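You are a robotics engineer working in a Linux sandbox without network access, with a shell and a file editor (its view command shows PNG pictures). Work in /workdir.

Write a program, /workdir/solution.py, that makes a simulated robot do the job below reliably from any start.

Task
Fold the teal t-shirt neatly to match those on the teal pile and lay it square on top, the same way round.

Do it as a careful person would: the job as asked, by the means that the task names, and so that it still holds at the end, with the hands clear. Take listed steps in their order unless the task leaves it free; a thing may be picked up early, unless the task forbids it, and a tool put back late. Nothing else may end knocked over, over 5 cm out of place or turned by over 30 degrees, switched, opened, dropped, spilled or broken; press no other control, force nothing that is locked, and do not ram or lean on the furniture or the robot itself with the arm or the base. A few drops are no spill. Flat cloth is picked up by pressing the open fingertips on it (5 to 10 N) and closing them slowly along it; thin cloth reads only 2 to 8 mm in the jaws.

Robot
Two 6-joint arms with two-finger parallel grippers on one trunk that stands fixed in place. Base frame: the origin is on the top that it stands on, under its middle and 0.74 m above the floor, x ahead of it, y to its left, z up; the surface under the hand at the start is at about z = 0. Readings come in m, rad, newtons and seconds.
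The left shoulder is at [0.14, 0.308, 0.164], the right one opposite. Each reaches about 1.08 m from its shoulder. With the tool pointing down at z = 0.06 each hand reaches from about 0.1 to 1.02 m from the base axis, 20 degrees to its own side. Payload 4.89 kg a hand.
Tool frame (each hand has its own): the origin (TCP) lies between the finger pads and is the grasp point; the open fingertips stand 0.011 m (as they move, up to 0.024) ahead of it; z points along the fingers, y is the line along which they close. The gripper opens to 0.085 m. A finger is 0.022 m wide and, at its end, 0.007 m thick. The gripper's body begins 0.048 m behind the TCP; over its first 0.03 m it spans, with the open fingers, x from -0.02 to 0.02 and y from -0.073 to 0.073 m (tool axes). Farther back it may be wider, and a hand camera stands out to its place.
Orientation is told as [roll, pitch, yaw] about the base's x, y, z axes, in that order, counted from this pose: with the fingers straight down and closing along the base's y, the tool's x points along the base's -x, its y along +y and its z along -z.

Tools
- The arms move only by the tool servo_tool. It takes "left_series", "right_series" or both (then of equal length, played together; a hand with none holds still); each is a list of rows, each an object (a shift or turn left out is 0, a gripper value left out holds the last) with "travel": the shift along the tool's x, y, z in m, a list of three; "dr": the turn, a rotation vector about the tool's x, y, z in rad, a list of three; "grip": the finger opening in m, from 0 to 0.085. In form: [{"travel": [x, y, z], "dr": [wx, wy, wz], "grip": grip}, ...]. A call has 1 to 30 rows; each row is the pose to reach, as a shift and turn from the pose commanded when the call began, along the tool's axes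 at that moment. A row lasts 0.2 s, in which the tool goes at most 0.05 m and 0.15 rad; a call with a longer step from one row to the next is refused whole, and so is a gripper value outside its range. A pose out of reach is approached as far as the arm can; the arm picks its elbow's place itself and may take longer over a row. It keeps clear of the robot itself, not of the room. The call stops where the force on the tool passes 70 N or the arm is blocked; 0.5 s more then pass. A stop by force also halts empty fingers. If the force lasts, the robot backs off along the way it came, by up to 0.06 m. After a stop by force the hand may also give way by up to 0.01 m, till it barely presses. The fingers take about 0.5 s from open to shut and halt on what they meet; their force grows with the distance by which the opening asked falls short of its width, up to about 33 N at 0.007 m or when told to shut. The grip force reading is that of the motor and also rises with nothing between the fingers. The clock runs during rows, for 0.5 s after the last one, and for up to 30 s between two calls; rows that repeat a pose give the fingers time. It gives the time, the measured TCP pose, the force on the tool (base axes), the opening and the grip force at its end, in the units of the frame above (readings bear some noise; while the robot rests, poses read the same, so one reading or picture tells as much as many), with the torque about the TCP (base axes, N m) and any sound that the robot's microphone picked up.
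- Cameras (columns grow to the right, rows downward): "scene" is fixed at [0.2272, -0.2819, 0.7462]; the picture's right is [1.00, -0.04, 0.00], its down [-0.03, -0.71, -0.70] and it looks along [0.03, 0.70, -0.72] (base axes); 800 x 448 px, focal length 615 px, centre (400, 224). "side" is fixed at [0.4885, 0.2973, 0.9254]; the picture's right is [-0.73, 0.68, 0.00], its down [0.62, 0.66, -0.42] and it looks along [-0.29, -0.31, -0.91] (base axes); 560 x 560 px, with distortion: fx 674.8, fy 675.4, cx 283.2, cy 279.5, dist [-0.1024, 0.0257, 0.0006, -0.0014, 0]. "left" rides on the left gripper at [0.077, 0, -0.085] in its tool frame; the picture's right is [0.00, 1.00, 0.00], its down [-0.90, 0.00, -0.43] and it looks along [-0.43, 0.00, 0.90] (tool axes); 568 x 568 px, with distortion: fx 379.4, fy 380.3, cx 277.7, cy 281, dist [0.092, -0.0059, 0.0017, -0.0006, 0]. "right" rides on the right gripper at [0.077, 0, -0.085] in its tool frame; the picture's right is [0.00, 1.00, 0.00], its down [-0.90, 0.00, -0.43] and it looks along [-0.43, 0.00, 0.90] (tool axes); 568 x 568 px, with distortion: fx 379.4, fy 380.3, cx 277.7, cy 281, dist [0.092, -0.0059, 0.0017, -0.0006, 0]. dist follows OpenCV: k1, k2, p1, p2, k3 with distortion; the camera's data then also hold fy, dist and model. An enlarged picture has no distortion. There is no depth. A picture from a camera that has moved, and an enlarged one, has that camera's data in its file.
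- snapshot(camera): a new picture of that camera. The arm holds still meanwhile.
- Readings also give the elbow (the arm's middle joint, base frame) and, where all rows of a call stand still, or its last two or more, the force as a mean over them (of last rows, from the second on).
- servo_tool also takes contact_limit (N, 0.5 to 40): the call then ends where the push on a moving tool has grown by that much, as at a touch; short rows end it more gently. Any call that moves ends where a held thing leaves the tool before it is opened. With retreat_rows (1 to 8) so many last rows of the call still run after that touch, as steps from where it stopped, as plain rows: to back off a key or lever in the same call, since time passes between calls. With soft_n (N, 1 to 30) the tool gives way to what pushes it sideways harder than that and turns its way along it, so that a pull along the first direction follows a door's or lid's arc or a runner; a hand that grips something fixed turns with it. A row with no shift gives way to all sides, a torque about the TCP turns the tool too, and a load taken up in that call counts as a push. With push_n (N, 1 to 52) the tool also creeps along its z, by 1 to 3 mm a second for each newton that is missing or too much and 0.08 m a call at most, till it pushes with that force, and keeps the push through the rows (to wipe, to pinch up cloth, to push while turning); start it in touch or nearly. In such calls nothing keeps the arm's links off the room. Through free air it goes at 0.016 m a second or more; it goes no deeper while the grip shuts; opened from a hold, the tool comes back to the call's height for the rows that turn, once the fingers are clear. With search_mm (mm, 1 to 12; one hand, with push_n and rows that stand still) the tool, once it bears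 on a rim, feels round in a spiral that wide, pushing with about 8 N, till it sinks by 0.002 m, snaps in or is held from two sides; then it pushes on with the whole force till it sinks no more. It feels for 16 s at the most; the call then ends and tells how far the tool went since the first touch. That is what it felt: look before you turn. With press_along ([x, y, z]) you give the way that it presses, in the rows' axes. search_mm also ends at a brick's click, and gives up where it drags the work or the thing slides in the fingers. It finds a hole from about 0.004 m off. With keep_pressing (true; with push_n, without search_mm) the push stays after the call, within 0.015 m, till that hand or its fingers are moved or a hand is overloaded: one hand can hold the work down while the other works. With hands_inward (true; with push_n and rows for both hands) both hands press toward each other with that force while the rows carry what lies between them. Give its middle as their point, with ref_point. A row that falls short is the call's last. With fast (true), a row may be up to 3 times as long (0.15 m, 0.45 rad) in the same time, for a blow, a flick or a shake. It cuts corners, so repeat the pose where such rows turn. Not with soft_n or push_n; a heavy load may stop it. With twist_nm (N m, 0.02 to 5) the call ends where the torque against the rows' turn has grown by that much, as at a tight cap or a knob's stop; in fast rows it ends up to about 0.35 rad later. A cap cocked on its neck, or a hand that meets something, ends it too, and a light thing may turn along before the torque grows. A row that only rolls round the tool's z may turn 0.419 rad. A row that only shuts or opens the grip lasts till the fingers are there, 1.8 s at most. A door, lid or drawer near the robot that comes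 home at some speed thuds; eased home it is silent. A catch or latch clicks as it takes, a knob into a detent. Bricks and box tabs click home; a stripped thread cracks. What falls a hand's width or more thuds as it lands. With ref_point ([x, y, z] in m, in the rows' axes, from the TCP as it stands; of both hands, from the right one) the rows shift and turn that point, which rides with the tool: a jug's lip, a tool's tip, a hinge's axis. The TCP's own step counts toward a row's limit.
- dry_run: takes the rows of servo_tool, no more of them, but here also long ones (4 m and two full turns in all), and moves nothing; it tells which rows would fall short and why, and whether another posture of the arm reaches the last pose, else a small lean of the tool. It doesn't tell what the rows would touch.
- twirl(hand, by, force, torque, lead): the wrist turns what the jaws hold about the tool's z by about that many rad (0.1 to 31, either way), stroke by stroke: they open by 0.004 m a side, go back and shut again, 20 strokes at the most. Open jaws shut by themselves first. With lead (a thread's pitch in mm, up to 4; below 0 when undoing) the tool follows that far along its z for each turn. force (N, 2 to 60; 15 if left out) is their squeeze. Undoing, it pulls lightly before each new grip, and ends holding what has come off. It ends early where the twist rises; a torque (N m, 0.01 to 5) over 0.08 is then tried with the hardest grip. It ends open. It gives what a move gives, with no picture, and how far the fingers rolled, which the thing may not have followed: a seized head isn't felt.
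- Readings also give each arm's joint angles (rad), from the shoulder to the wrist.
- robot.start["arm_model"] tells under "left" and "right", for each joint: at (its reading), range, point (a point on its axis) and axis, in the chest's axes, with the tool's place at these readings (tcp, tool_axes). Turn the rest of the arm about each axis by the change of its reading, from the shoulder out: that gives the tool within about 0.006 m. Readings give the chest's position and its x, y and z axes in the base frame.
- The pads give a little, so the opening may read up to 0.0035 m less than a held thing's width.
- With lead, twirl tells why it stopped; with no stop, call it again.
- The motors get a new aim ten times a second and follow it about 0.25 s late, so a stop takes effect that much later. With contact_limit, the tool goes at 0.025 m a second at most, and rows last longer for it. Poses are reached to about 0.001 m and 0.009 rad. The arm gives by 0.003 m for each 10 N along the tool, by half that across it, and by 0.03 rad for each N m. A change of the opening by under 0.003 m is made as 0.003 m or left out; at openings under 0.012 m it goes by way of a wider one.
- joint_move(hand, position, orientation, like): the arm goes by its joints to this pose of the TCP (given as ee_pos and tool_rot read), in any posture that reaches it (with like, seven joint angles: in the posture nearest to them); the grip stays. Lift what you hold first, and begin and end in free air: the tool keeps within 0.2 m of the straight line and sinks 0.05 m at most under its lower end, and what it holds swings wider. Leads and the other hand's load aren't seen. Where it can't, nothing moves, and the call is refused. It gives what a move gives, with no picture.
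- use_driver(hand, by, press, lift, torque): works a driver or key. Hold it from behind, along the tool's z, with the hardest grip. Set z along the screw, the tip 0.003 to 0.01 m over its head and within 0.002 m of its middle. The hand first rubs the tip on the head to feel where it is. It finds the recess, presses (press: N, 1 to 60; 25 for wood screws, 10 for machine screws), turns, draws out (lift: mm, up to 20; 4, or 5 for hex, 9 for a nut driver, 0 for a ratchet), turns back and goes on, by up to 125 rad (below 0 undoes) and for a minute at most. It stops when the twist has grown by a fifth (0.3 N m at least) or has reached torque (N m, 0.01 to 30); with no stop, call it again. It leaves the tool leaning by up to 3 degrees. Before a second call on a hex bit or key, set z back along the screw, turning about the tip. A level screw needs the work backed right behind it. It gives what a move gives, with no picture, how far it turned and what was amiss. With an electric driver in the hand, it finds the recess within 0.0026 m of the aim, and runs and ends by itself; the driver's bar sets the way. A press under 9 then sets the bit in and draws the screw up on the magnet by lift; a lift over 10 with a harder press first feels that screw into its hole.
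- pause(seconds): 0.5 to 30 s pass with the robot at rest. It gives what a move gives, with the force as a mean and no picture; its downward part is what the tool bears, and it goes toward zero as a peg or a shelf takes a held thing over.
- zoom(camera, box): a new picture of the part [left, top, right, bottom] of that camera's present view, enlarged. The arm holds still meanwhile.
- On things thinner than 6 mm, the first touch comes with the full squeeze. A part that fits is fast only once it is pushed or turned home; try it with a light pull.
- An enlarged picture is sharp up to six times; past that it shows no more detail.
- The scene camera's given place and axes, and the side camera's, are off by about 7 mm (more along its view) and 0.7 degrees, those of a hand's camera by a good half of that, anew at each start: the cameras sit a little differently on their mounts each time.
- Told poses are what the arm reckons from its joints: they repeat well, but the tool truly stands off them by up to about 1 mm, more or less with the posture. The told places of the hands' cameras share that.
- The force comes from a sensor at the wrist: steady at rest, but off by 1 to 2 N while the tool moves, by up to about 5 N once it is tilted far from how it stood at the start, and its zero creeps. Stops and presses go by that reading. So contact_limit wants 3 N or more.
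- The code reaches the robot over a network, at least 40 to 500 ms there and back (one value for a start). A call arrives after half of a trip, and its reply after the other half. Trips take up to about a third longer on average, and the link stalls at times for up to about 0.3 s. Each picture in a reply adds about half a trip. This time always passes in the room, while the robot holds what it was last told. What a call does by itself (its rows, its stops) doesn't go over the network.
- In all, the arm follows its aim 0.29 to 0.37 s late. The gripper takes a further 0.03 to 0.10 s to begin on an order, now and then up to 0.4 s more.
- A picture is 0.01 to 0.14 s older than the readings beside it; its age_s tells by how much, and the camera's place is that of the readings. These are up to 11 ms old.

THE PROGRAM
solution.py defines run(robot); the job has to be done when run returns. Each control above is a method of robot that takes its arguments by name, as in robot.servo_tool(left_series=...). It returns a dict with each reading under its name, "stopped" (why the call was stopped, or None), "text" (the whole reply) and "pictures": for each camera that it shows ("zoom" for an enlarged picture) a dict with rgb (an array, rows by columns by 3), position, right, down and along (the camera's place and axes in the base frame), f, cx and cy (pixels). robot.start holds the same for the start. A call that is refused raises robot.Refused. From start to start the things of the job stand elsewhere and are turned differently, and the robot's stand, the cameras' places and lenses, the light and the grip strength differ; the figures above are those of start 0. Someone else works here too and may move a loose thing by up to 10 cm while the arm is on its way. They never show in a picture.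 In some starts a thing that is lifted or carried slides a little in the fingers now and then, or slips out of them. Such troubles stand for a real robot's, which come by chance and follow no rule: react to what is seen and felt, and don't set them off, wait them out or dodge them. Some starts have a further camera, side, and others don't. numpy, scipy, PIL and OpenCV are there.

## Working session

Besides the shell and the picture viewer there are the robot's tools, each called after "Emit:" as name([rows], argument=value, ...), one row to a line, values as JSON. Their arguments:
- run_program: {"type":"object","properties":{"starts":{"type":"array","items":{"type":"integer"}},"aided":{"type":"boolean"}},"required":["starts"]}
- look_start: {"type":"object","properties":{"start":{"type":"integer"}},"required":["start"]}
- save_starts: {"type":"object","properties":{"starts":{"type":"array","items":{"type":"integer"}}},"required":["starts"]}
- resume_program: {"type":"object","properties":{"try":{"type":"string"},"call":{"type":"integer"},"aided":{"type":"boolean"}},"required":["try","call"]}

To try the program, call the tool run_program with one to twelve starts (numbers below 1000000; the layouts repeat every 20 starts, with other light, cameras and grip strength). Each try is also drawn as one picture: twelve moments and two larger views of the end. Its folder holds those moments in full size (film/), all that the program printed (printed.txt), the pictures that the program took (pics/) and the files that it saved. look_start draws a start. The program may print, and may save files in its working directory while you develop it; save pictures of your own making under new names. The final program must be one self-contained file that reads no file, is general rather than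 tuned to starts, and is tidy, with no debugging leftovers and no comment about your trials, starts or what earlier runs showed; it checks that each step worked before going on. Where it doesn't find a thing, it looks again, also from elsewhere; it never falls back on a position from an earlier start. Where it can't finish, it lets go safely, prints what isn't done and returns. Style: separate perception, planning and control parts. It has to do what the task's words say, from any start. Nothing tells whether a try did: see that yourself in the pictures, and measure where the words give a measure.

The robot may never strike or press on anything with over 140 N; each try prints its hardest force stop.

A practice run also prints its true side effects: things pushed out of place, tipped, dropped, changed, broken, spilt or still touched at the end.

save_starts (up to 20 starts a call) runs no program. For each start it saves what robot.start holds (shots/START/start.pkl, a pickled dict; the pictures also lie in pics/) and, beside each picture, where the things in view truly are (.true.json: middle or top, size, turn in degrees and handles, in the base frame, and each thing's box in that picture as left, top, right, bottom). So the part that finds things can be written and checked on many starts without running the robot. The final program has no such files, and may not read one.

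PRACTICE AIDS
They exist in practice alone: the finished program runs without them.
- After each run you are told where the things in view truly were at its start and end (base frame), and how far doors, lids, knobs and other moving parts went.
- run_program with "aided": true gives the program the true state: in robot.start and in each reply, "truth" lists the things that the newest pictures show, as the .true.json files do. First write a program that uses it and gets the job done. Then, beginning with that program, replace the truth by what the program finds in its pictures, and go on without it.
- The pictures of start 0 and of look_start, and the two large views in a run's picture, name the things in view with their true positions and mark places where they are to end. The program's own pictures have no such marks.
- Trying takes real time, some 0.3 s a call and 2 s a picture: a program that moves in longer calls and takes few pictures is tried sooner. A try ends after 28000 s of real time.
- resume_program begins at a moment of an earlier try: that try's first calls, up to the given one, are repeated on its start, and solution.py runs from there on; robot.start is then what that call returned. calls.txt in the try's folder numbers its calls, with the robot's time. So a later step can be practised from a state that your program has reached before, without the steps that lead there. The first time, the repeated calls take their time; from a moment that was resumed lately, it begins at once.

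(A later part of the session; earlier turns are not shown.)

```bash
cd /workdir; sed -n 420,850p solution.py
```

```text
class FarCrease:
    """The folded edge opposite a shirt's open side 1, and whether the shirt is neatly folded there."""

    def __init__(self, blob, near):
        shirt, depths = near.shirt, np.linspace(0.07, LENGTH - 0.05, 15)
        reach = blob.edge(shirt.world(np.c_[0 * depths, depths]), -shirt.axes[0])
        slope, first = np.polyfit(depths, reach, 1)
        self.line = line = Placement(shirt.world((-first, 0)), shirt.angle - np.arctan(slope))
        collar, corner = line.local(near.collar.origin), line.local(near.hem.world(HEM))
        hem = blob.edge(line.world([(u, 0.3) for u in np.linspace(0.025, corner[0] - 0.025, 9)]), line.axes[1])
        self.errors = np.abs([np.abs(reach - first - slope * depths).max(), collar[0] - FOLDED[0] / 2,
                              corner[0] - FOLDED[0] / 2 - HEM[0], corner[1] - collar[1] - LENGTH, np.ptp(hem)])
        self.neat = near.collar.score > 0.7 and (self.errors < (0.015, 0.025, 0.04, 0.045, 0.045)).all()


class Bundle:
    """A shirt with both sides folded in, its collar to the right; box lies midway between those sides."""

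    def __init__(self, blob):
        self.blob = blob
        box, self.size = blob.box(np.pi / 2)
        depths = np.linspace(0.05 - self.size[1] / 2, self.size[1] / 2 - 0.025, 11)
        left, right = (blob.edge(box.world(np.c_[0 * depths, depths]), side * box.axes[0]) for side in (1, -1))
        slope, middle = np.polyfit(depths, (left - right) / 2, 1)
        self.box = Placement(box.world((middle, 0)), box.angle + np.arctan(slope), box.score)
        self.is_strip = self._measures((FOLDED[0] + 0.008, LENGTH + 0.005), (0.028, 0.04))
        self.is_packet = self._measures(FOLDED + (0.008, 0.012), 0.03)

    def _measures(self, size, tolerance):
        return self.box.score > 0.84 and (np.abs(self.size - size) < tolerance).all()

    def hem_corners(self):
        """The corners at the hem's end of a strip, in the axes of its box."""
        corners = []
        for side in (1, -1):
            u = side * self.blob.edge(self.box.world((0, self.size[1] / 2 - 0.05)), side * self.box.axes[0])
            corners.append(np.array([u, self.blob.edge(self.box.world((u - 0.03 * side, 0)), self.box.axes[1])]))
        return corners

    def shoulders(self, u):
        """How far the edge at the collar's end lies from the middle, u to either side."""
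        return self.blob.edge(self.box.world([(u, 0), (-u, 0)]), -self.box.axes[1]).mean()


class Piled:
    """What has been laid on the pile. It is neat if it keeps to the pile's edges and shows the same print."""

    def __init__(self, view, pile):
        self.overhang = self.likeness = 0.0
        for blob in teal_blobs(view, PILE_HEIGHT + 0.015):
            if blob.inside([pile.origin]) > 0:
                self.overhang = (np.abs(pile.local(blob.contour)) - FOLDED / 2).max()
                self.likeness = cv2.matchTemplate(blob.hull().motif(pile, 16), pile.motif, cv2.TM_CCOEFF_NORMED).max()
        self.neat = self.overhang < 0.035 and self.likeness > 0.75


# ======================================================================================================
# Planning: room for the arms
# ======================================================================================================

TOOL_DOWN = np.diag([-1.0, 1.0, -1.0])
Piece = namedtuple("Piece", "poses options watch thickness", defaults=({}, (), 0.0008))


def tool_axes(angles):
    """Rotation matrices of the tool for [roll, pitch, yaw] rows."""
    return Rotation.from_euler("xyz", angles).as_matrix() @ TOOL_DOWN


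def tips_to_tcp(tips):
    """TCP poses for poses that give the fingertips' place and lowest height."""
    ahead = np.sqrt(0.057 ** 2 - np.maximum(tips[:, GRIP:] / 2 - 0.006, 0) ** 2) - 0.033
    poses = tips.copy()
    poses[:, :3] -= ahead * tool_axes(tips[:, ROLL:GRIP])[:, :, 2]
    poses[:, Z] += 0.009 * np.abs(np.sin(tips[:, PITCH]))
    return poses


def tcp_to_tips(pose):
    return 2 * pose - tips_to_tcp(pose[None])[0]


def segment_gaps(a0, a1, b0, b1):
    """Shortest distances between segments; the arguments broadcast."""
    u, v, w = a1 - a0, b1 - b0, a0 - b0
    uu, vv, uv = (u * u).sum(-1) + 1e-12, (v * v).sum(-1) + 1e-12, (u * v).sum(-1)
    uw, vw = (u * w).sum(-1), (v * w).sum(-1)
    s = np.clip((uv * vw - vv * uw) / np.maximum(uu * vv - uv * uv, 1e-12), 0, 1)
    t = np.clip((uv * s + vw) / vv, 0, 1)
    s = np.clip((uv * t - uw) / uu, 0, 1)
    return np.linalg.norm(w + s[..., None] * u - t[..., None] * v, axis=-1)


class Arm:
    """Closed-form posture of one arm (elbow up) and its outline as capsules."""

    # pedestal, shoulder, upper arm, elbow, forearm, wrist 1, 2 and 3, knuckles, fingers, camera
    RADII = np.array([0.075, 0.06, 0.055, 0.06, 0.045, 0.045, 0.045, 0.045, 0.025, 0.015, 0.025])

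    def __init__(self, model, chest):
        points = np.array(model["point"])[[0, 1, 3, 4, 5, 6]] + chest
        across = np.array(model["axis"][1])
        self.base = points[0]
        self.side = 1.0 if self.base[Y] < 0 else -1.0
        self.limits = np.array(model["range"])[[0, 1, 3, 4, 5, 6]]
        flat = points - np.outer(points @ across, across)
        self.upper, self.fore = np.linalg.norm(np.diff(flat[1:4], axis=0), axis=1)
        self.wrist = abs((points[5] - points[4]) @ model["axis"][5])
        self.offset = abs((points[5] - points[0]) @ across)
        self.tool = abs((model["tcp"] + chest - points[4]) @ model["axis"][6])

    def solve(self, poses):
        """For each pose: the slack (rad) to joint limits and singularities, and the capsules' two ends."""
        tcp, (tx, ty, tz) = poses[:, :3], tool_axes(poses[:, ROLL:GRIP]).transpose(2, 0, 1)
        up = np.array([0.0, 0.0, 1.0])
        hub = tcp - self.tool * tz
        ahead, aside, _ = (hub - self.base).T
        radius = np.hypot(ahead, aside)
        swing = np.arctan2(aside, ahead) - self.side * np.arcsin(np.minimum(self.offset / radius, 1))
        out = np.c_[np.cos(swing), np.sin(swing), 0 * swing]
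        inward = self.side * np.cross(up, out)
        link = unit(self.side * np.cross(tz, inward))
        knee = hub - self.wrist * link
        r, h = ((knee - self.base) * out).sum(1), knee[:, Z] - self.base[Z]
        bend = (r * r + h * h - self.upper ** 2 - self.fore ** 2) / (2 * self.upper * self.fore)
        q3 = np.arccos(np.clip(bend, -1, 1))
        q2 = np.arctan2(r, h) - np.arctan2(self.fore * np.sin(q3), self.upper + self.fore * np.cos(q3))
        q4 = q2 + q3 + np.pi / 2 - np.arctan2((link * out).sum(1), link[:, Z])
        q4 = wrap(q4 - self.limits[3].mean()) + self.limits[3].mean()
        q5 = np.arccos(np.clip((tz * inward).sum(1), -1, 1))
        q6 = self.side * np.arctan2((link * ty).sum(1), -(link * tx).sum(1))
        joints = np.c_[self.side * swing, q2, q3, q4, q5, q6]
        slack = np.min([np.minimum(joints - self.limits[:, 0], self.limits[:, 1] - joints).min(1),
                        self.limits[5, 1] + 0.5 - np.abs(swing - poses[:, YAW]),
                        4 * (0.98 - bend), np.sin(q5) - 0.25, 5 * (radius - self.offset - 0.04)], axis=0)

        hinge = np.broadcast_to(self.base, hub.shape)
        elbow = hinge + self.upper * (np.sin(q2)[:, None] * out + np.cos(q2)[:, None] * up)
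        shift = self.offset * inward
        jaw, knuckle = (poses[:, GRIP:] / 2 + 0.003) * ty, (0.038 + 0.13 * poses[:, GRIP:]) * ty
        capsules = [(hinge - 0.16 * up, hinge), (hinge, hinge + 1.1 * shift), (hinge + shift, elbow + shift),
                    (elbow + 1.1 * shift, elbow), (elbow, knee - shift), (knee - 1.1 * shift, knee),
                    (knee - 0.015 * link, hub), (hub - 0.015 * tz, tcp - 0.11 * tz),
                    (tcp - 0.075 * tz - knuckle, tcp - 0.075 * tz + knuckle), (tcp - jaw, tcp + jaw),
                    (tcp - 0.13 * tz - 0.05 * tx, tcp - 0.095 * tz + 0.08 * tx)]
        return slack, np.array(capsules).transpose(1, 2, 0, 3)


class Route:
    """Fingertip rows for both hands. Pitch is only a wish: Cell.plan settles it.
    steadiness tells how much it matters that a hand keeps its pitch while it holds cloth."""

    FIELDS = {"z": Z, "roll": ROLL, "pitch": PITCH, "yaw": YAW, "grip": GRIP}

    def __init__(self, cell, poses):
        self.cell, self.breaks, self.surcharge, self.steadiness = cell, {}, 0.0, 1.0
        self.rows = {h: [tcp_to_tips(poses[h])] for h in HANDS}
        self.firm = {h: [1.0] for h in HANDS}
        self.load = {h: [0.0] for h in HANDS}

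    def at(self, hand):
        return self.rows[hand][-1]

    def to(self, goals, rows=1, step=0.048, turn=0.3, curved=False):
        """Adds a leg. goals maps hands to dicts with any of at, FIELDS, firm (how much
        the pitch matters from there on) and load (how far cloth hangs under the fingers)."""
        ends = {}
        for hand in HANDS:
            end, goal = self.at(hand).copy(), goals.get(hand, {})
            place = goal.get("at", ())
            end[:len(place)] = place
            for name, index in self.FIELDS.items():
                end[index] = goal.get(name, end[index])
            change = end - self.at(hand)
            rows = max(rows, np.linalg.norm(change[:3]) / step, np.linalg.norm(change[ROLL:GRIP]) / turn)
            ends[hand] = end
        rows = int(np.ceil(rows))
        for hand in HANDS:
            start, goal, pivot = self.at(hand), goals.get(hand, {}), self.cell.arms[hand].base[:2]
            leg = np.linspace(start, ends[hand], rows + 1)[1:]
            if curved:
                radii = np.linspace(*(np.linalg.norm(p[:2] - pivot) for p in (start, ends[hand])), rows + 1)[1:]
                leg[:, :2] = pivot + radii[:, None] * unit(leg[:, :2] - pivot)
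            self.rows[hand] += list(leg)
            firm = goal.get("firm", self.firm[hand][-1])
            self.firm[hand] += [min(firm, 1.0) if curved and goal else firm] * (rows - 1) + [firm]
            self.load[hand] += [goal.get("load", self.load[hand][-1])] * rows
        return self

    def wait(self, rows=1):
        return self.to({}, rows)

    def cut(self, **details):
        """Ends a piece. Details: the options of servo_tool for it, the hands that are to watch the
        cloth under them after it, and the least thickness that shut fingers must then hold."""
        self.breaks[len(self.rows[LEFT]) - 1] = details
        return self


class Plan:
    """Rows of TCP poses in pieces, with their cost and the least room (m) that they leave."""

    def __init__(self, poses, breaks, cost, margin):
        self.poses, self.cost, self.margin = poses, cost, margin
        cuts = sorted({0, *breaks, len(poses[LEFT]) - 1})
        self.pieces = [Piece({h: poses[h][a + 1:b + 1] for h in HANDS}, **breaks.get(b, {}))
                       for a, b in zip(cuts, cuts[1:])]


class Cell:
    """The two arms, the camera mast between them, the table top, the wall and the pile."""

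    MAST = np.array([[[0.0, 0.0, 0.0], [0.03, 0.0, 0.1]], [[0.01, 0.0, 0.12], [-0.25, 0.0, 1.0]]])
    MAST_RADII = np.array([0.05, 0.025])
    CEILING = 1.1
    PITCHES = np.arange(-12, 13) * 0.1
    COMFORT = 0.025
    # What the outer capsules of one arm keep clear of each capsule of the other
    KEEP_OUT = np.tile([0.025, 0.045, 0.028, 0.025, 0.012, 0.01, 0.01, 0.01, 0.008, 0.008, 0.01], (7, 1))
    KEEP_OUT[:4, 2], KEEP_OUT[-1, -1] = 0.016, 0.025

    def __init__(self, start, wall):
        chest = np.array(start["chest position"])
        self.arms = {h: Arm(start["arm_model"][h], chest) for h in HANDS}
        self.wall, self.pile = wall, None

    def room(self, hand, poses, load=0.0):
        """Room that one arm has to its limits, itself and the things round it; and its capsules."""
        (slack, ends), radii = self.arms[hand].solve(poses), Arm.RADII
        room = [0.15 * slack, (self.wall - ends[..., X].max(0) - radii).min(1),
                (self.CEILING - ends[..., Z].max(0) - radii).min(1),
                (ends[..., Z].min(0) - radii)[:, [5, 6, 7, 8, 10]].min(1)]
        gaps = segment_gaps(*ends[:, :, 2:, None], self.MAST[:, 0], self.MAST[:, 1])
        room.append((gaps - radii[2:, None] - self.MAST_RADII).min((1, 2)))
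        gaps = segment_gaps(*ends[:, :, 6:, None], *ends[:, :, None, :3])
        room.append((gaps - radii[6:, None] - radii[:3]).min((1, 2)) - 0.04)
        room.append((segment_gaps(*ends[:, :, 8:], *ends[:, :, 4:5]) - radii[8:] - radii[4]).min(1))
        bottom = poses[:, :3] - np.minimum(load, poses[:, Z])[:, None] * (0, 0, 1)
        room.append((segment_gaps(poses[:, None, :3], bottom[:, None], *ends[:, :, :3]) - radii[:3]).min(1))
        if self.pile:
            room.append((self._from_pile(np.linspace(*ends[:, :, 5:], 3)) - radii[5:]).min((0, 2)))
        return np.min(room, axis=0), ends

    def _from_pile(self, points):
        """Signed distances from the pile."""
        beside = np.abs(self.pile.local(points[..., :2])) - FOLDED / 2 - 0.008
        beyond = np.concatenate([beside, points[..., Z:] - PILE_HEIGHT], -1)
        return np.linalg.norm(np.maximum(beyond, 0), axis=-1) + np.minimum(beyond.max(-1), 0)

    def shy_of_pedestal(self):
        """A small shift that keeps a shirt on the pile from the right arm's pedestal, where the two stand close."""
        base = np.r_[self.arms[RIGHT].base[:2], 0]
        return np.clip(0.1 - self._from_pile(base), 0, 0.005) * unit(self.pile.origin - base[:2])

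    def between(self, first, second):
        """Room between two arms, given by their capsules."""
        gaps = [segment_gaps(*outer[..., 4:, None, :], *whole[..., None, :, :])
                for outer, whole in ((first, second), (second, first))]
        return (np.minimum(*gaps) - Arm.RADII[4:, None] - Arm.RADII - self.KEEP_OUT).min((-1, -2))

    def plan(self, route):
        """Picks each row's pitch so that both arms have room."""
        tips = {h: np.array(route.rows[h]) for h in HANDS}
        rows, count = np.arange(len(tips[LEFT])), len(self.PITCHES)
        alone, capsules, runs, costs, rooms = {}, {}, {}, {}, {}
        for hand in HANDS:
            grid = np.repeat(tips[hand][:, None], count, 1)
            grid[..., PITCH] = self.PITCHES
            room, ends = self.room(hand, tips_to_tcp(grid.reshape(-1, 7)), np.repeat(route.load[hand], count))
            alone[hand], capsules[hand] = room.reshape(-1, count), ends.reshape(2, len(rows), count, -1, 3)
        for hand, other in (HANDS, HANDS[::-1]) * 2:
            room, own = alone[hand], tips[hand]
            if other in runs:
                room = np.minimum(room, self.between(capsules[hand], capsules[other][:, rows, runs[other], None]))
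            cost = (np.array(route.firm[hand])[:, None] * (self.PITCHES - own[:, PITCH:YAW]) ** 2
                    + 1.5 * (np.maximum(self.COMFORT - room, 0) / 0.01) ** 2 + 3000 * np.maximum(-room, 0))
            steadiness = np.maximum(np.where(own[:, GRIP] == 0, route.steadiness, 1), 10 * (own[:, Z] < 0.008))
            runs[hand], costs[hand] = self._smoothest(cost, own[0, PITCH], steadiness)
            rooms[hand] = room[rows, runs[hand]]
        for hand in HANDS:
            tips[hand][1:, PITCH] = self.PITCHES[runs[hand][1:]]
        margin = min(room[1:].min() - min(room[0], 0) for room in rooms.values())
        cost = sum(costs.values()) + 0.3 * len(rows) + route.surcharge
        return Plan({h: tips_to_tcp(tips[h]) for h in HANDS}, route.breaks, cost, margin)

    def _smoothest(self, cost, start, steadiness):
        """Cheapest run of pitches through a rows-by-pitches cost table."""
        change = np.abs(self.PITCHES[:, None] - self.PITCHES)
        moving = np.where(change < 0.25, 0.5 * change + 20 * change ** 2, 1e6)
        total, back = 1e6 * (np.arange(len(change)) != np.abs(self.PITCHES - start).argmin()), []
        for row, weight in zip(cost[1:], steadiness[1:]):
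            options = total + weight * moving
            back.append(options.argmin(1))
            total = options.min(1) + row
        run = [total.argmin()]
        for pointers in back[::-1]:
            run.append(pointers[run[-1]])
        return np.array(run[::-1]), total.min()

    def yaws(self, grasps, flips):
        """For each hand, one of the two yaws that make its grasp, wound so as to suit the wrist there."""
        yaws = {}
        for (hand, grasp), flip in zip(grasps.items(), flips):
            arm = self.arms[hand]
            natural = heading(grasp.anchor - arm.base[:2]) - 0.3 * arm.side
            yaws[hand] = natural + wrap(grasp.angle + (flip - 0.5) * np.pi - natural)
        return yaws


# ======================================================================================================
# Planning: handling cloth
# ======================================================================================================

# anchor: where the inner finger holds the cloth still; angle: heading from there to the outer finger;
# thick: how high the cloth lies under the inner finger; press: force, or 0 for a light touch;
# surface: height of what the cloth lies on; bite: the least thickness that a good pinch has
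Grasp = namedtuple("Grasp", "anchor angle opening thick press surface bite", defaults=(0.004, 0, 0.0, 0.0008))


def sag(height, length, friction=0.6):
    """By how much cloth that is dragged from a height falls short of its flat length."""
    if height >= length:
        return length
    lifted = np.sqrt((1 + friction ** 2) * height ** 2 + 2 * friction * height * length) - friction * height
    scale = friction * (length - lifted)
    return lifted - scale * np.arcsinh(lifted / scale)


class Moves(Route):
    """The things that the hands do with cloth, as legs of a route."""

    HOVER = 0.11

    def __init__(self, cell, poses, first=None):
        """first names a hand that goes ahead of the other on ways through free air."""
        super().__init__(cell, poses)
        self.first = first

    def lean(self, hand, toward, amount, yaw=None):
        """Roll that points the fingers toward a heading."""
        return amount * np.sin(toward - (self.at(hand)[YAW] if yaw is None else yaw))

    def travel(self, goals):
        """Through free air."""
        low = [h for h in goals if self.at(h)[Z] < self.HOVER - 0.01 and "at" in goals[h]]
        if low:
            self.to({h: dict(z=self.HOVER, firm=1) for h in low}, step=0.06)
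        for part in ([self.first], HANDS) if self.first in goals and len(goals) > 1 else (HANDS,):
            self.to({h: goals[h] for h in part if h in goals}, step=0.11, turn=0.36, curved=True)
        return self

    def pinch(self, grasps, yaws, idle=None, pitches=None, firm=2):
        """Sets the fingertips on the cloth; the outer finger sweeps along it to the inner one.
        idle is the goal of a hand that does not pinch."""
        press, bite = max((grasp.press, grasp.bite) for grasp in grasps.values())
        skim = 0.0 if press else 0.0015

        def poses(shut, lift):
            goals = {}
            for hand, grasp in grasps.items():
                width = grasp.opening * (1 - shut)
                place = grasp.anchor + width / 2 * direction(grasp.angle)
                roll = self.lean(hand, grasp.angle, (skim - grasp.thick) / max(width, 0.025), yaws[hand])
                goals[hand] = dict(at=(*place, grasp.surface + (grasp.thick + skim) / 2 + lift), roll=roll,
                                   pitch=pitches[hand] if pitches else 0, yaw=yaws[hand], firm=firm,
                                   grip=width if width > 0.012 else 0)
            return goals

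        above = poses(0, self.HOVER)
        if len(grasps) == 2 and np.linalg.norm(grasps[LEFT].anchor - grasps[RIGHT].anchor) < 0.2:
            self.travel({h: {**above[h], "at": np.add(above[h]["at"], (0, side * 0.06, 0.04))}
                         for h, side in zip(HANDS, (1, -1))})
        self.travel({**(idle or {}), **above}).wait().cut(watch=tuple(grasps))
        self.to(poses(0, 0.025), rows=2).to(poses(0, 0.02)).to(poses(0, 0.004)).cut()
        self.to(poses(0, 0), rows=4 if press else 2)
        for shut in np.linspace(0, 1, 7)[1:]:
            self.to(poses(shut, 0))
        self.to(poses(1, 0.0002))
        if press:
            self.cut(options={"push_n": press}, thickness=bite)
        return self.to(poses(1, 0.002)).to(poses(1, 0.012))

    def release(self, headings, stroke=0.03, pleat=None, dip=-0.004):
        """Opens so that each hand's held edge falls toward its heading, and strokes it down.
        pleat names a hand that holds a pleat instead: it keeps its lean and does not stroke."""
        ways = {h: np.r_[direction(away), 0] for h, away in headings.items()}
        rolls = {h: self.at(h)[ROLL] * (np.ones(2) if h == pleat else np.array([0.3, 0])) for h in ways}
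        strokes = {h: 0.005 * way if h == pleat else stroke * way - (0, 0, dip) for h, way in ways.items()}
        self.to({h: dict(at=self.at(h)[:3] + 0.02 * way + (0, 0, 0.003), grip=0.04, load=0, roll=rolls[h][0])
                 for h, way in ways.items()}, rows=2)
        self.to({h: dict(at=self.at(h)[:3] + 0.003 * way) for h, way in ways.items()})
        self.to({h: dict(at=self.at(h)[:3] + strokes[h], roll=rolls[h][1]) for h in ways}, rows=2)
        return self.to({h: dict(z=self.at(h)[Z] + 0.05) for h in ways}, rows=2)

    def drag(self, ends, lengths, way, heights, lag, leans, rows, surface=0.0):
        """Lowers hanging cloth along a heading. Laid flat, it would have the hands at ends; it touches
        down lag short of that. heights gives each hand's first and last height, leans the first and last lean."""
        for share in np.linspace(0, 1, rows + 1)[1:]:
            goals = {}
            for hand, (top, bottom) in heights.items():
                z = bottom + (top - bottom) * (1 - share) ** 1.3
                short = sag(z, lengths[hand]) + lag * (1 - share)
                goals[hand] = dict(at=(*(ends[hand] - short * direction(way)), surface + z), load=z * (share < 0.5),
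                                   roll=self.lean(hand, way, np.interp(share, (0, 1), leans)))
            self.to(goals, step=0.07)
        return self

    def fold(self, ends, toward, rows, lean):
        """Swings held edges over to their ends and lets go; toward is the heading from there to the crease."""
        starts = {h: self.at(h)[:3].copy() for h in ends}
        for angle in np.linspace(0, np.pi, rows + 1)[1:]:
            share, goals = (1 - np.cos(angle)) / 2, {}
            for hand, end in ends.items():
                span = end - starts[hand]
                arch = 0.85 * max(np.linalg.norm(span[:2]) / 2 - 0.01, 0) * np.sin(angle)
                goals[hand] = dict(at=starts[hand] + share * span + (0, 0, arch),
                                   roll=self.lean(hand, toward, lean * angle / np.pi))
            self.to(goals, step=0.07)
        return self.wait().cut().release(dict.fromkeys(ends, toward + np.pi))


# ======================================================================================================
# Planning: the steps of the job
# ======================================================================================================


class Planner:
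    """Turns what was seen into plans that begin where the hands are."""

    CAMERA = np.array([0.077, 0.0, -0.096])
    CAMERA_AXES = np.array([[0.0, 1.0, 0.0], [-0.903, 0.0, -0.43], [-0.43, 0.0, 0.903]]).T
```

```bash
cd /workdir; sed -n 850,1190p solution.py
```

```text
    CAMERA_AXES = np.array([[0.0, 1.0, 0.0], [-0.903, 0.0, -0.43], [-0.43, 0.0, 0.903]]).T
    # Places (x, y, z, roll, pitch, yaw) where an idle hand is out of the way
    PARKS = {LEFT: [(0.36, 0.62, 0.4, 0, -0.8, -1.3), (0.5, 0.47, 0.55, 0, -0.5, 0), (0.35, 0.38, 0.6, 0, -0.8, 1.0)],
             RIGHT: [(0.35, -0.45, 0.45, 0, 0, 0), (0.35, -0.38, 0.6, 0, -0.8, -1.0)]}
    # The distance between the side creases, and the cloth that the round of a crease takes up
    WIDTH, BULGE = 0.202, 0.008
    # How far short of the collar the hem is let go
    HEM_SHORT = 0.058
    # Where the packet is held: to either side of its middle, and inward from the shoulders
    PACKET_GRIP = 0.08, 0.056
    # Where the packet is laid, in the pile's axes, to allow for its settling
    SETTLING = -0.003, -0.01

    def __init__(self, cell, poses, can_follow):
        self.cell, self.poses, self.can_follow = cell, poses, can_follow

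    def choose(self, build, *choices, enough=0.0, first=None):
        """The cheapest plan over all combinations of choices; one that costs less than enough ends the search."""
        def attempt(choice, ahead):
            moves = Moves(self.cell, self.poses, ahead)
            build(moves, *choice)
            return self.cell.plan(moves), choice

        def workable(plan):
            return plan.margin > 0.02 or self.can_follow(plan)

        options = []
        for choice in itertools.product(*choices):
            options.append(attempt(choice, first))
            if options[-1][0].cost < enough and workable(options[-1][0]):
                return options[-1][0]
        best = min(options, key=lambda option: option[0].cost)[1]
        options += [attempt(best, h) for h in HANDS if h != first]
        plans = sorted((plan for plan, _ in options if plan.margin > -0.012), key=lambda plan: plan.cost)
        for plan in plans[:8]:
            if plan.cost >= enough and workable(plan):
                return plan
        if not plans or plans[0].margin < 0:
            raise Setback("the arms have no room")
        return plans[0]

    # Where things go

    def beside_pile(self, shirt, outline, margin):
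        """Moves a placement to the left till an outline is clear of the pile."""
        while covers(self.cell.pile, shirt.world(traced(outline)), margin).any():
            shirt = Placement(shirt.origin + (0, 0.005), shirt.angle)
        return shirt

    def layout(self):
        """Where the shirt is to lie face down: one crease near the wall, and the collar to the right,
        with room for a finger between it and the pile."""
        shirt = Placement((min(self.cell.wall - 0.068, 0.62) - FOLDED[0] / 2, -0.12), np.pi / 2)
        return self.beside_pile(shirt, [(-0.1, -0.025), (0.1, -0.025)] + SLEEVE + FLANK, 0.02)

    def diagonal(self):
        """Where the right hand is to lay its sleeve down when the shirt is doubled along a diagonal."""
        sleeve = np.array([min(self.cell.wall - 0.053, 0.64), -0.2])
        shirt = Placement(sleeve + (-0.222, 0.114), 0.77)
        outline = np.vstack([sided(SLEEVE[:2], -1), COLLAR, SLEEVE])
        return sleeve + self.beside_pile(shirt, outline, 0.015).origin - shirt.origin

    def midway(self):
        """An x well clear of both the robot and the wall."""
        return min(self.cell.wall - 0.2, 0.46)

    # Looking

    def viewpoint(self, hand, region, other=None, yaws=(0, -0.35, 0.35, -0.7, 0.7), shift=(0, 0), lowest=0.51):
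        """Goal from which a hand's camera best sees places on the table; other is the other hand's place."""
        middle = np.r_[(region.min(0) + region.max(0)) / 2, 0]
        back, height, pitch, yaw = np.array(list(itertools.product(
            np.arange(-3, 4) * 0.04, np.arange(lowest, 0.72, 0.05), np.arange(-3, 7) * 0.1, yaws))).T
        cameras = middle + np.c_[shift[X] - back, np.full_like(back, shift[Y]), height]
        axes = tool_axes(np.c_[0 * yaw, pitch, yaw])
        tips = np.c_[cameras - axes @ self.CAMERA, 0 * yaw, pitch, yaw, np.full_like(yaw, OPEN)]
        local = (np.c_[region, np.zeros(len(region))] - cameras[:, None]) @ (axes @ self.CAMERA_AXES)
        across, down = local[..., 0] / local[..., 2], local[..., 1] / local[..., 2]
        beyond = np.max([np.abs(across) - 0.66, -0.66 - down, down - 0.1, 0 * down], axis=(0, 2))
        room, ends = self.cell.room(hand, tips_to_tcp(tips))
        if other is not None:
            others = self.cell.room(HANDS[hand == LEFT], tips_to_tcp(np.array([other])))[1]
            room = np.minimum(room, self.cell.between(ends, others))
        cost = 30 * beyond + 6 * (back / height) ** 2 + 2 * height + 0.3 * yaw ** 2 + 300 * np.maximum(0.03 - room, 0)
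        return dict(at=tips[cost.argmin()], firm=60, load=0)

    def look(self, left_region, right_region, shift=(0, 0), **limits):
        """Each camera goes over its region; shift moves the left one aside."""
        left = self.viewpoint(LEFT, left_region, shift=shift, **limits)
        goals = {LEFT: left, RIGHT: self.viewpoint(RIGHT, right_region, left["at"], **limits)}
        return self.choose(lambda moves: moves.travel(goals).wait())

    def glance(self, yaw, height):
        """Both cameras look at the table ahead of them, turned by a yaw."""
        regions = [(self.cell.wall - 0.2, y) + rectangle((0.1, 0.1)) for y in (0.2, -0.2)]
        return self.look(*regions, yaws=(yaw,), lowest=height)

    # Unfolding

    def _trail(self, moves, y, yaw):
        """The right hand hangs the shirt at a y and trails its lowest corner onto the table."""
        x = self.midway()
        moves.surcharge += 60 * (0.3 - y)
        moves.to({RIGHT: dict(at=(x, y - 0.1, 0.45), yaw=(moves.at(RIGHT)[YAW] + yaw) / 2, pitch=-0.3, firm=2),
                  LEFT: dict(at=(0.40, 0.66, 0.42), yaw=0, pitch=-0.2, firm=1)}, step=0.09, curved=True)
        moves.to({RIGHT: dict(at=(x, y, 0.62), yaw=yaw, pitch=-0.7)}, step=0.06).wait(2)
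        moves.to({RIGHT: dict(at=(x, y - 0.12, 0.50))}, rows=4)
        view = self.viewpoint(LEFT, (x, y - 0.05) + rectangle((0.22, 0.3)), yaws=(-0.4,), lowest=0.41)
        moves.to({RIGHT: dict(at=(x, y - 0.38, 0.36), pitch=-0.4), LEFT: view}, rows=7, step=0.08).wait()

    def hang(self, tip, yaw, mirrored=False):
        """The right hand picks the shirt up by a tip and trails it with a yaw; a sleeve that lies
        mirrored is given another half turn."""
        across = tip.angle + np.pi / 2
        anchor = tip.place - 0.022 * direction(tip.angle) - 0.025 * direction(across)
        grasps = {RIGHT: Grasp(anchor, across, 0.05, 0.006)}

        def hang(moves, y, flip, park):
            moves.surcharge = 60 * (flip != mirrored)
            moves.pinch(grasps, self.cell.yaws(grasps, [flip]), {LEFT: dict(at=park, firm=1)}, firm=12).cut()
            moves.to({RIGHT: dict(at=(*(moves.at(RIGHT)[:2] + (0.44, 0.1)) / 2, 0.2), firm=2)}, step=0.07)
            self._trail(moves, y, yaw)

        return self.choose(hang, (0.28, 0.2, 0.12), (0, 1), self.PARKS[LEFT], first=LEFT)

    def hang_again(self, yaw):
        return self.choose(self._trail, (0.28, 0.2, 0.12), [yaw])

    def take_tail(self, tip):
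        """The left hand takes the trailing corner, and both hands hold the shirt up, still slack."""
        grasps = {LEFT: Grasp(tip.place - 0.03 * direction(tip.angle), tip.angle, 0.05, 0.002, press=8)}
        span = np.clip(np.linalg.norm(np.r_[grasps[LEFT].anchor, 0] - tcp_to_tips(self.poses[RIGHT])[:3]), 0.3, 0.5)
        x, y = self.diagonal() - (0.25, 0)

        def take(moves, flip):
            yaws = self.cell.yaws(grasps, [flip])
            moves.surcharge = 5 * abs(yaws[LEFT] - tip.angle + np.pi / 2 + 0.5)
            moves.pinch(grasps, yaws).to({LEFT: dict(z=0.12)}, step=0.06)
            moves.to({LEFT: dict(at=(x, y + span, 0.4), yaw=yaws[LEFT] + wrap(np.pi / 2 - tip.angle), pitch=0),
                      RIGHT: dict(at=(x, y, 0.4), pitch=-0.4, yaw=0.7)}, step=0.06)

        return self.choose(take, (0, 1))

    def lay_diagonal(self):
        """Lays the taut shirt out, doubled along the line between the hands; the right one lets go and looks."""
        x, y = self.diagonal()
        region = np.array([(x, y), (x - 0.3, y + 0.08), (x - 0.38, y + 0.35), (x - 0.1, y + 0.45)])

        def lay(moves):
            moves.to({h: dict(at=(x - 0.35, moves.at(h)[Y], 0.34), load=0.3) for h in HANDS}, rows=4).wait()
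            moves.to({h: dict(at=(x, moves.at(h)[Y], 0.02), pitch=-0.2, load=0) for h in HANDS}, rows=10)
            moves.release({RIGHT: -np.pi / 2})
            moves.travel({RIGHT: self.viewpoint(RIGHT, region, moves.at(LEFT))}).wait()

        return self.choose(lay)

    # Folding

    def fold_far_side(self, by_collar, by_hem, side):
        """Hangs the shirt by the shoulder, where the crease is to be, and by the hem corner of the same side,
        and lays it down toward the wall with that side folded over. by_collar and by_hem place the shirt;
        by_hem is None where the left hand holds the hem corner already."""
        anchors = {RIGHT: np.array([self.WIDTH / 2 - 0.017, 0.04]),
                   LEFT: np.subtract(HEM, (0.03, 0.02) if by_hem else 0.021)}
        grasps = {RIGHT: Grasp(by_collar.world(anchors[RIGHT] * (side, 1)), by_collar.angle + side * np.pi / 2,
                               0.04, 0.0, press=8)}
        if by_hem:
            grasps[LEFT] = Grasp(by_hem.world(anchors[LEFT] * (side, 1)), by_hem.angle + side * np.pi / 2, 0.05)
        turns = {h: wrap((side > 0) * np.pi - (grasps[h].angle if h in grasps else np.pi / 2)) for h in HANDS}
        goal = self.layout()
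        ends = {h: goal.world(anchors[h] * (-1, 1) - (0, 0.004 * (h == LEFT))) for h in HANDS}
        lengths = {LEFT: anchors[LEFT][0] + HALF_WIDTH, RIGHT: anchors[RIGHT][0] + TIP[0]}
        heights = {h: np.array([lengths[RIGHT] + 0.05, 0.04]) + anchors[h][0] - anchors[RIGHT][0] for h in HANDS}
        crease, flap = goal.origin[X] + self.WIDTH / 2, anchors[LEFT][0] - self.WIDTH / 2 - self.BULGE

        def lay(moves, lag, lean, *flips):
            moves.surcharge = 300 * (0.055 - lag) + 40 * lean
            yaws = self.cell.yaws(grasps, flips)
            if by_hem:
                moves.pinch({LEFT: grasps[LEFT]}, yaws)
            idle = None if by_hem else {LEFT: dict(roll=moves.lean(LEFT, -np.pi / 2, 0.4))}
            moves.pinch({RIGHT: grasps[RIGHT]}, yaws, idle)
            moves.to({h: dict(z=0.08, pitch=0) for h in HANDS}, rows=2).cut()
            x = ends[RIGHT][X] - lengths[RIGHT] - lag
            starts = {h: np.array([x + 0.02 * (h == LEFT), ends[h][Y], heights[h][0]]) for h in HANDS}
            moves.to({h: dict(at=(0.38, *starts[h][1:] - (0, 0.1)), yaw=moves.at(h)[YAW] + turns[h], roll=0)
                      for h in HANDS}, step=0.07, turn=0.2)
            moves.to({h: dict(at=(0.34, *starts[h][1:] + (0, 0.02)), load=lengths[h]) for h in HANDS}, rows=3)
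            moves.to({h: dict(at=starts[h] + (0.02, 0, 0.01)) for h in HANDS}, step=0.04)
            moves.to({h: dict(at=starts[h]) for h in HANDS}, rows=2).cut()
            moves.drag(ends, lengths, 0.0, heights, lag, (0, lean), 11)
            for share, arch in ((0.5, 0.9), (0.85, 0.55), (1, 0)):
                moves.to({LEFT: dict(at=(crease - share * flap, ends[LEFT][Y], 0.012 + arch * flap),
                                     roll=moves.lean(LEFT, 0, 0.45)),
                          RIGHT: dict(at=(*ends[RIGHT] - (0.006, 0), 0.014))}, rows=2, step=0.06)
            moves.wait().cut().release({LEFT: np.pi, RIGHT: 0}, 0.04, pleat=RIGHT)

        return self.choose(lay, (0.055, 0.035, 0.015), (0.1, 0.3), *[(0, 1)] * len(grasps), enough=30)

    def fold_near_side(self, near, far):
        """Pulls the open side straight and folds it over, parallel to the far crease."""
        sleeve, hem, outward = np.array([0.24, 0.118]), np.subtract(HEM, 0.02), far.angle + np.pi / 2
        grasps = {LEFT: Grasp(near.hem.world(hem), outward, 0.04),
                  RIGHT: Grasp(near.sleeve.world(sleeve), outward, 0.04)}
        middle, corner = far.local(near.collar.origin)[0], far.local(grasps[LEFT].anchor)
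        straight = {LEFT: corner, RIGHT: np.array([middle, corner[1] - hem[1]]) + sleeve}
        width = 0.8 * self.WIDTH + 0.4 * middle
        heights = {LEFT: 0.014, RIGHT: 0.025}
        ends = {h: np.r_[far.world((2 * width - u + self.BULGE, d)), heights[h]] for h, (u, d) in straight.items()}

        def fold(moves, lean, *flips):
            moves.surcharge = 50 * (0.45 - lean)
            moves.pinch(grasps, self.cell.yaws(grasps, flips))
            moves.to({h: dict(at=(*far.world(straight[h]), 0.02)) for h in HANDS}, step=0.015)
            moves.fold(ends, outward, 7, lean)

        return self.choose(fold, (0.45, 0.25, 0.1), (0, 1), (0, 1))

    def fold_hem(self, strip):
        """Folds the hem up to just short of the collar: turning the packet over shifts it the rest of the way.
        A skewed pinch takes in more cloth, so it stops shorter still."""
        box, anchors = strip.box, [corner - (np.sign(corner[0]) * 0.03, 0.02) for corner in strip.hem_corners()]

        def fold(moves, skew, lean, order, *flips):
            moves.surcharge = 50 * (0.45 - lean) + 40 * skew
            crease = (np.mean(anchors, 0)[1] - strip.size[1] / 2 + self.HEM_SHORT + 0.015 * skew) / 2
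            places = dict(zip(HANDS, anchors[::order]))
            grasps = {h: Grasp(box.world((u, d)), box.angle + (h == RIGHT) * skew * np.sign(u), 0.04, press=9)
                      for h, (u, d) in places.items()}
            moves.pinch(grasps, self.cell.yaws(grasps, flips))
            ends = {h: np.r_[box.world((1.05 * u, 2 * crease - d)), 0.024] for h, (u, d) in places.items()}
            moves.fold(ends, box.angle, 12, lean)

        return self.choose(fold, (0, 0.4, 0.8), (0.45, 0.2), (1, -1), (0, 1), (0, 1), enough=35)

    def lay_on_pile(self, packet):
        """Takes the packet by its shoulders, so that it turns over as it hangs, and lays it face up on the pile."""
        box, pile, (aside, inset) = packet.box, self.cell.pile, self.PACKET_GRIP
        edge, outward, forward = packet.shoulders(aside), box.angle + np.pi, pile.angle + np.pi
        length, turn = packet.size[1] / 2 + edge - inset, wrap(pile.angle - outward)
        top, sides, d = length + 0.015, {LEFT: 1, RIGHT: -1}, inset - edge
        grasps = {h: Grasp(box.world((side * aside, d)), outward, inset + 0.018, 0.007, press=8, bite=0.005)
                  for h, side in sides.items()}
        apart = {h: side * (aside + 0.002) for h, side in sides.items()}
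        ends = {h: pile.world(np.add(self.SETTLING, (-apart[h], d))) + self.cell.shy_of_pedestal() for h in HANDS}

        def lay(moves, late, leans, flip, tilt):
            moves.surcharge = 4000 * late + 40 * abs(leans[0] - leans[1]) + 30 * tilt + 30 * (1 - flip)
            moves.steadiness = 25
            yaws = self.cell.yaws(grasps, (1, flip))
            pitches = {h: (0.4 * (h == RIGHT) - tilt) * np.cos(box.angle - np.pi / 2 - yaws[h]) for h in HANDS}
            moves.pinch(grasps, yaws, pitches=pitches)
            for z in np.linspace(0.25, 1, 4) * (top + 0.02):
                moves.to({h: dict(at=(*box.world((apart[h], d + 0.8 * sag(z, length))), z), roll=0) for h in HANDS}, 2)
            moves.cut()
            first = np.mean([moves.at(h)[:2] for h in HANDS], 0)
            last = np.mean(list(ends.values()), 0) - (length - late) * direction(forward)
            bend = (first + last) / 2 + (0.1, 0)
            for share in np.linspace(0, 1, 15)[1:]:
                eased = (1 - np.cos(np.pi * share)) / 2
                turned, z = turn * min(1.25 * eased, 1), PILE_HEIGHT + top + 0.02 * np.sin(np.pi * share)
                frame = Placement((1 - eased) ** 2 * first + 2 * eased * (1 - eased) * bend + eased ** 2 * last,
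                                  box.angle + turned)
                moves.to({h: dict(at=(*frame.world((apart[h], 0)), z), yaw=yaws[h] + turned, load=length,
                                  roll=moves.lean(h, outward, leans[0] * eased, yaws[h])) for h in HANDS}, step=0.08)
            moves.wait().cut()
            moves.drag(ends, dict.fromkeys(HANDS, length), forward, dict.fromkeys(HANDS, (top, 0.022)), -late,
                       -np.array(leans), 9, PILE_HEIGHT)
            moves.wait().cut().release(dict.fromkeys(HANDS, forward), 0.055, dip=0.006)

        return self.choose(lay, (0, 0.012, 0.025), [(0.4, 0.45), (0.6, 0.45), (0.4, 0.15)], (1, 0), (0.2, 0.4, 0.6),
                           enough=33)

    def pat(self, side):
        """A hand pats one side of the laid shirt flat, from the shoulder to the folded end."""
        pile, opening = self.cell.pile, 0.05
        places = pile.world([(0.06 * side, d) for d in (-0.085, 0.0, 0.045, 0.085)])

        def pat(moves, hand, flip, park):
            other = HANDS[hand == LEFT]
            yaw = self.cell.yaws({hand: Grasp(places[-1], pile.angle + np.pi / 2, opening)}, [flip])[hand]
            moves.travel({hand: dict(at=(*places[0], PILE_HEIGHT + 0.09, 0, 0, yaw, opening), firm=2),
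                          other: dict(at=self.PARKS[other][park], firm=1)})
            for place in places:
                moves.to({hand: dict(at=(*place, PILE_HEIGHT + 0.05))}).wait().cut()
                moves.to({hand: dict(z=PILE_HEIGHT + 0.009)}, rows=3).wait(2)
                moves.to({hand: dict(z=PILE_HEIGHT + 0.05)}, rows=2)
            moves.to({hand: dict(z=PILE_HEIGHT + 0.09)}).wait(2)

        return self.choose(pat, HANDS[::-1], (0, 1), (1, 0), enough=30)

    def withdraw(self):
        """Both hands go up and to the left, which also swings the right shoulder away from the pile."""
        return self.choose(lambda moves: moves.travel({
            LEFT: dict(at=(0.36, 0.6, 0.45, 0, 0, 0, OPEN), firm=1),
            RIGHT: dict(at=(0.34, 0.12, 0.45, 0, 0, 0.5, OPEN), firm=1)}).wait())

    # Starting over

    def pluck(self):
        """A hand lifts what lies on the pile, by its middle."""
        pile = self.cell.pile
        grasp = Grasp(pile.world((-0.025, -0.03)), pile.angle + np.pi / 2, 0.05, 0.0, 8, PILE_HEIGHT + 0.018)

        def pluck(moves, hand, flip, park):
            grasps, other = {hand: grasp}, HANDS[hand == LEFT]
            moves.pinch(grasps, self.cell.yaws(grasps, [flip]), {other: dict(at=self.PARKS[other][park], firm=1)})
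            moves.to({hand: dict(z=0.3)})

        return self.choose(pluck, HANDS, (0, 1), (0, 1))

    def put_down(self, hand):
        """One hand lays what it holds on the free part of the table, the held part to the left."""
        x, other = self.midway(), HANDS[hand == LEFT]
        y = self.beside_pile(Placement((x, 0.0), np.pi / 2), [(0.12, -0.08), (-0.12, -0.08)], 0.03).origin[Y]

        def down(moves, yaw, park):
            moves.to({other: dict(grip=OPEN, load=0)}, rows=2).travel({other: dict(at=park, firm=1)})
            moves.to({hand: dict(z=max(moves.at(hand)[Z], 0.3), roll=0, load=0, firm=1)}, step=0.06)
            moves.to({hand: dict(at=(x, y, 0.52), yaw=yaw, pitch=-0.4)}, step=0.06, curved=True).wait(2)
            moves.to({hand: dict(at=(x, y + 0.12, 0.16))}, step=0.06)
            moves.to({hand: dict(at=(x, y + 0.3, 0.016), pitch=0)}, rows=5)
            moves.release({hand: np.pi / 2})

        return self.choose(down, (0.35, 0.0, 0.8), self.PARKS[other])

    def open_hands(self):
        def release(moves):
            moves.to({h: dict(grip=0.05) for h in HANDS}, rows=3)
            moves.to({h: dict(z=max(moves.at(h)[Z], Moves.HOVER), roll=0) for h in HANDS})

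        return self.choose(release)


# ======================================================================================================
# Control: the arms
# ======================================================================================================


class Driver:
    """Plays rows of TCP poses and keeps track of what was commanded."""
```

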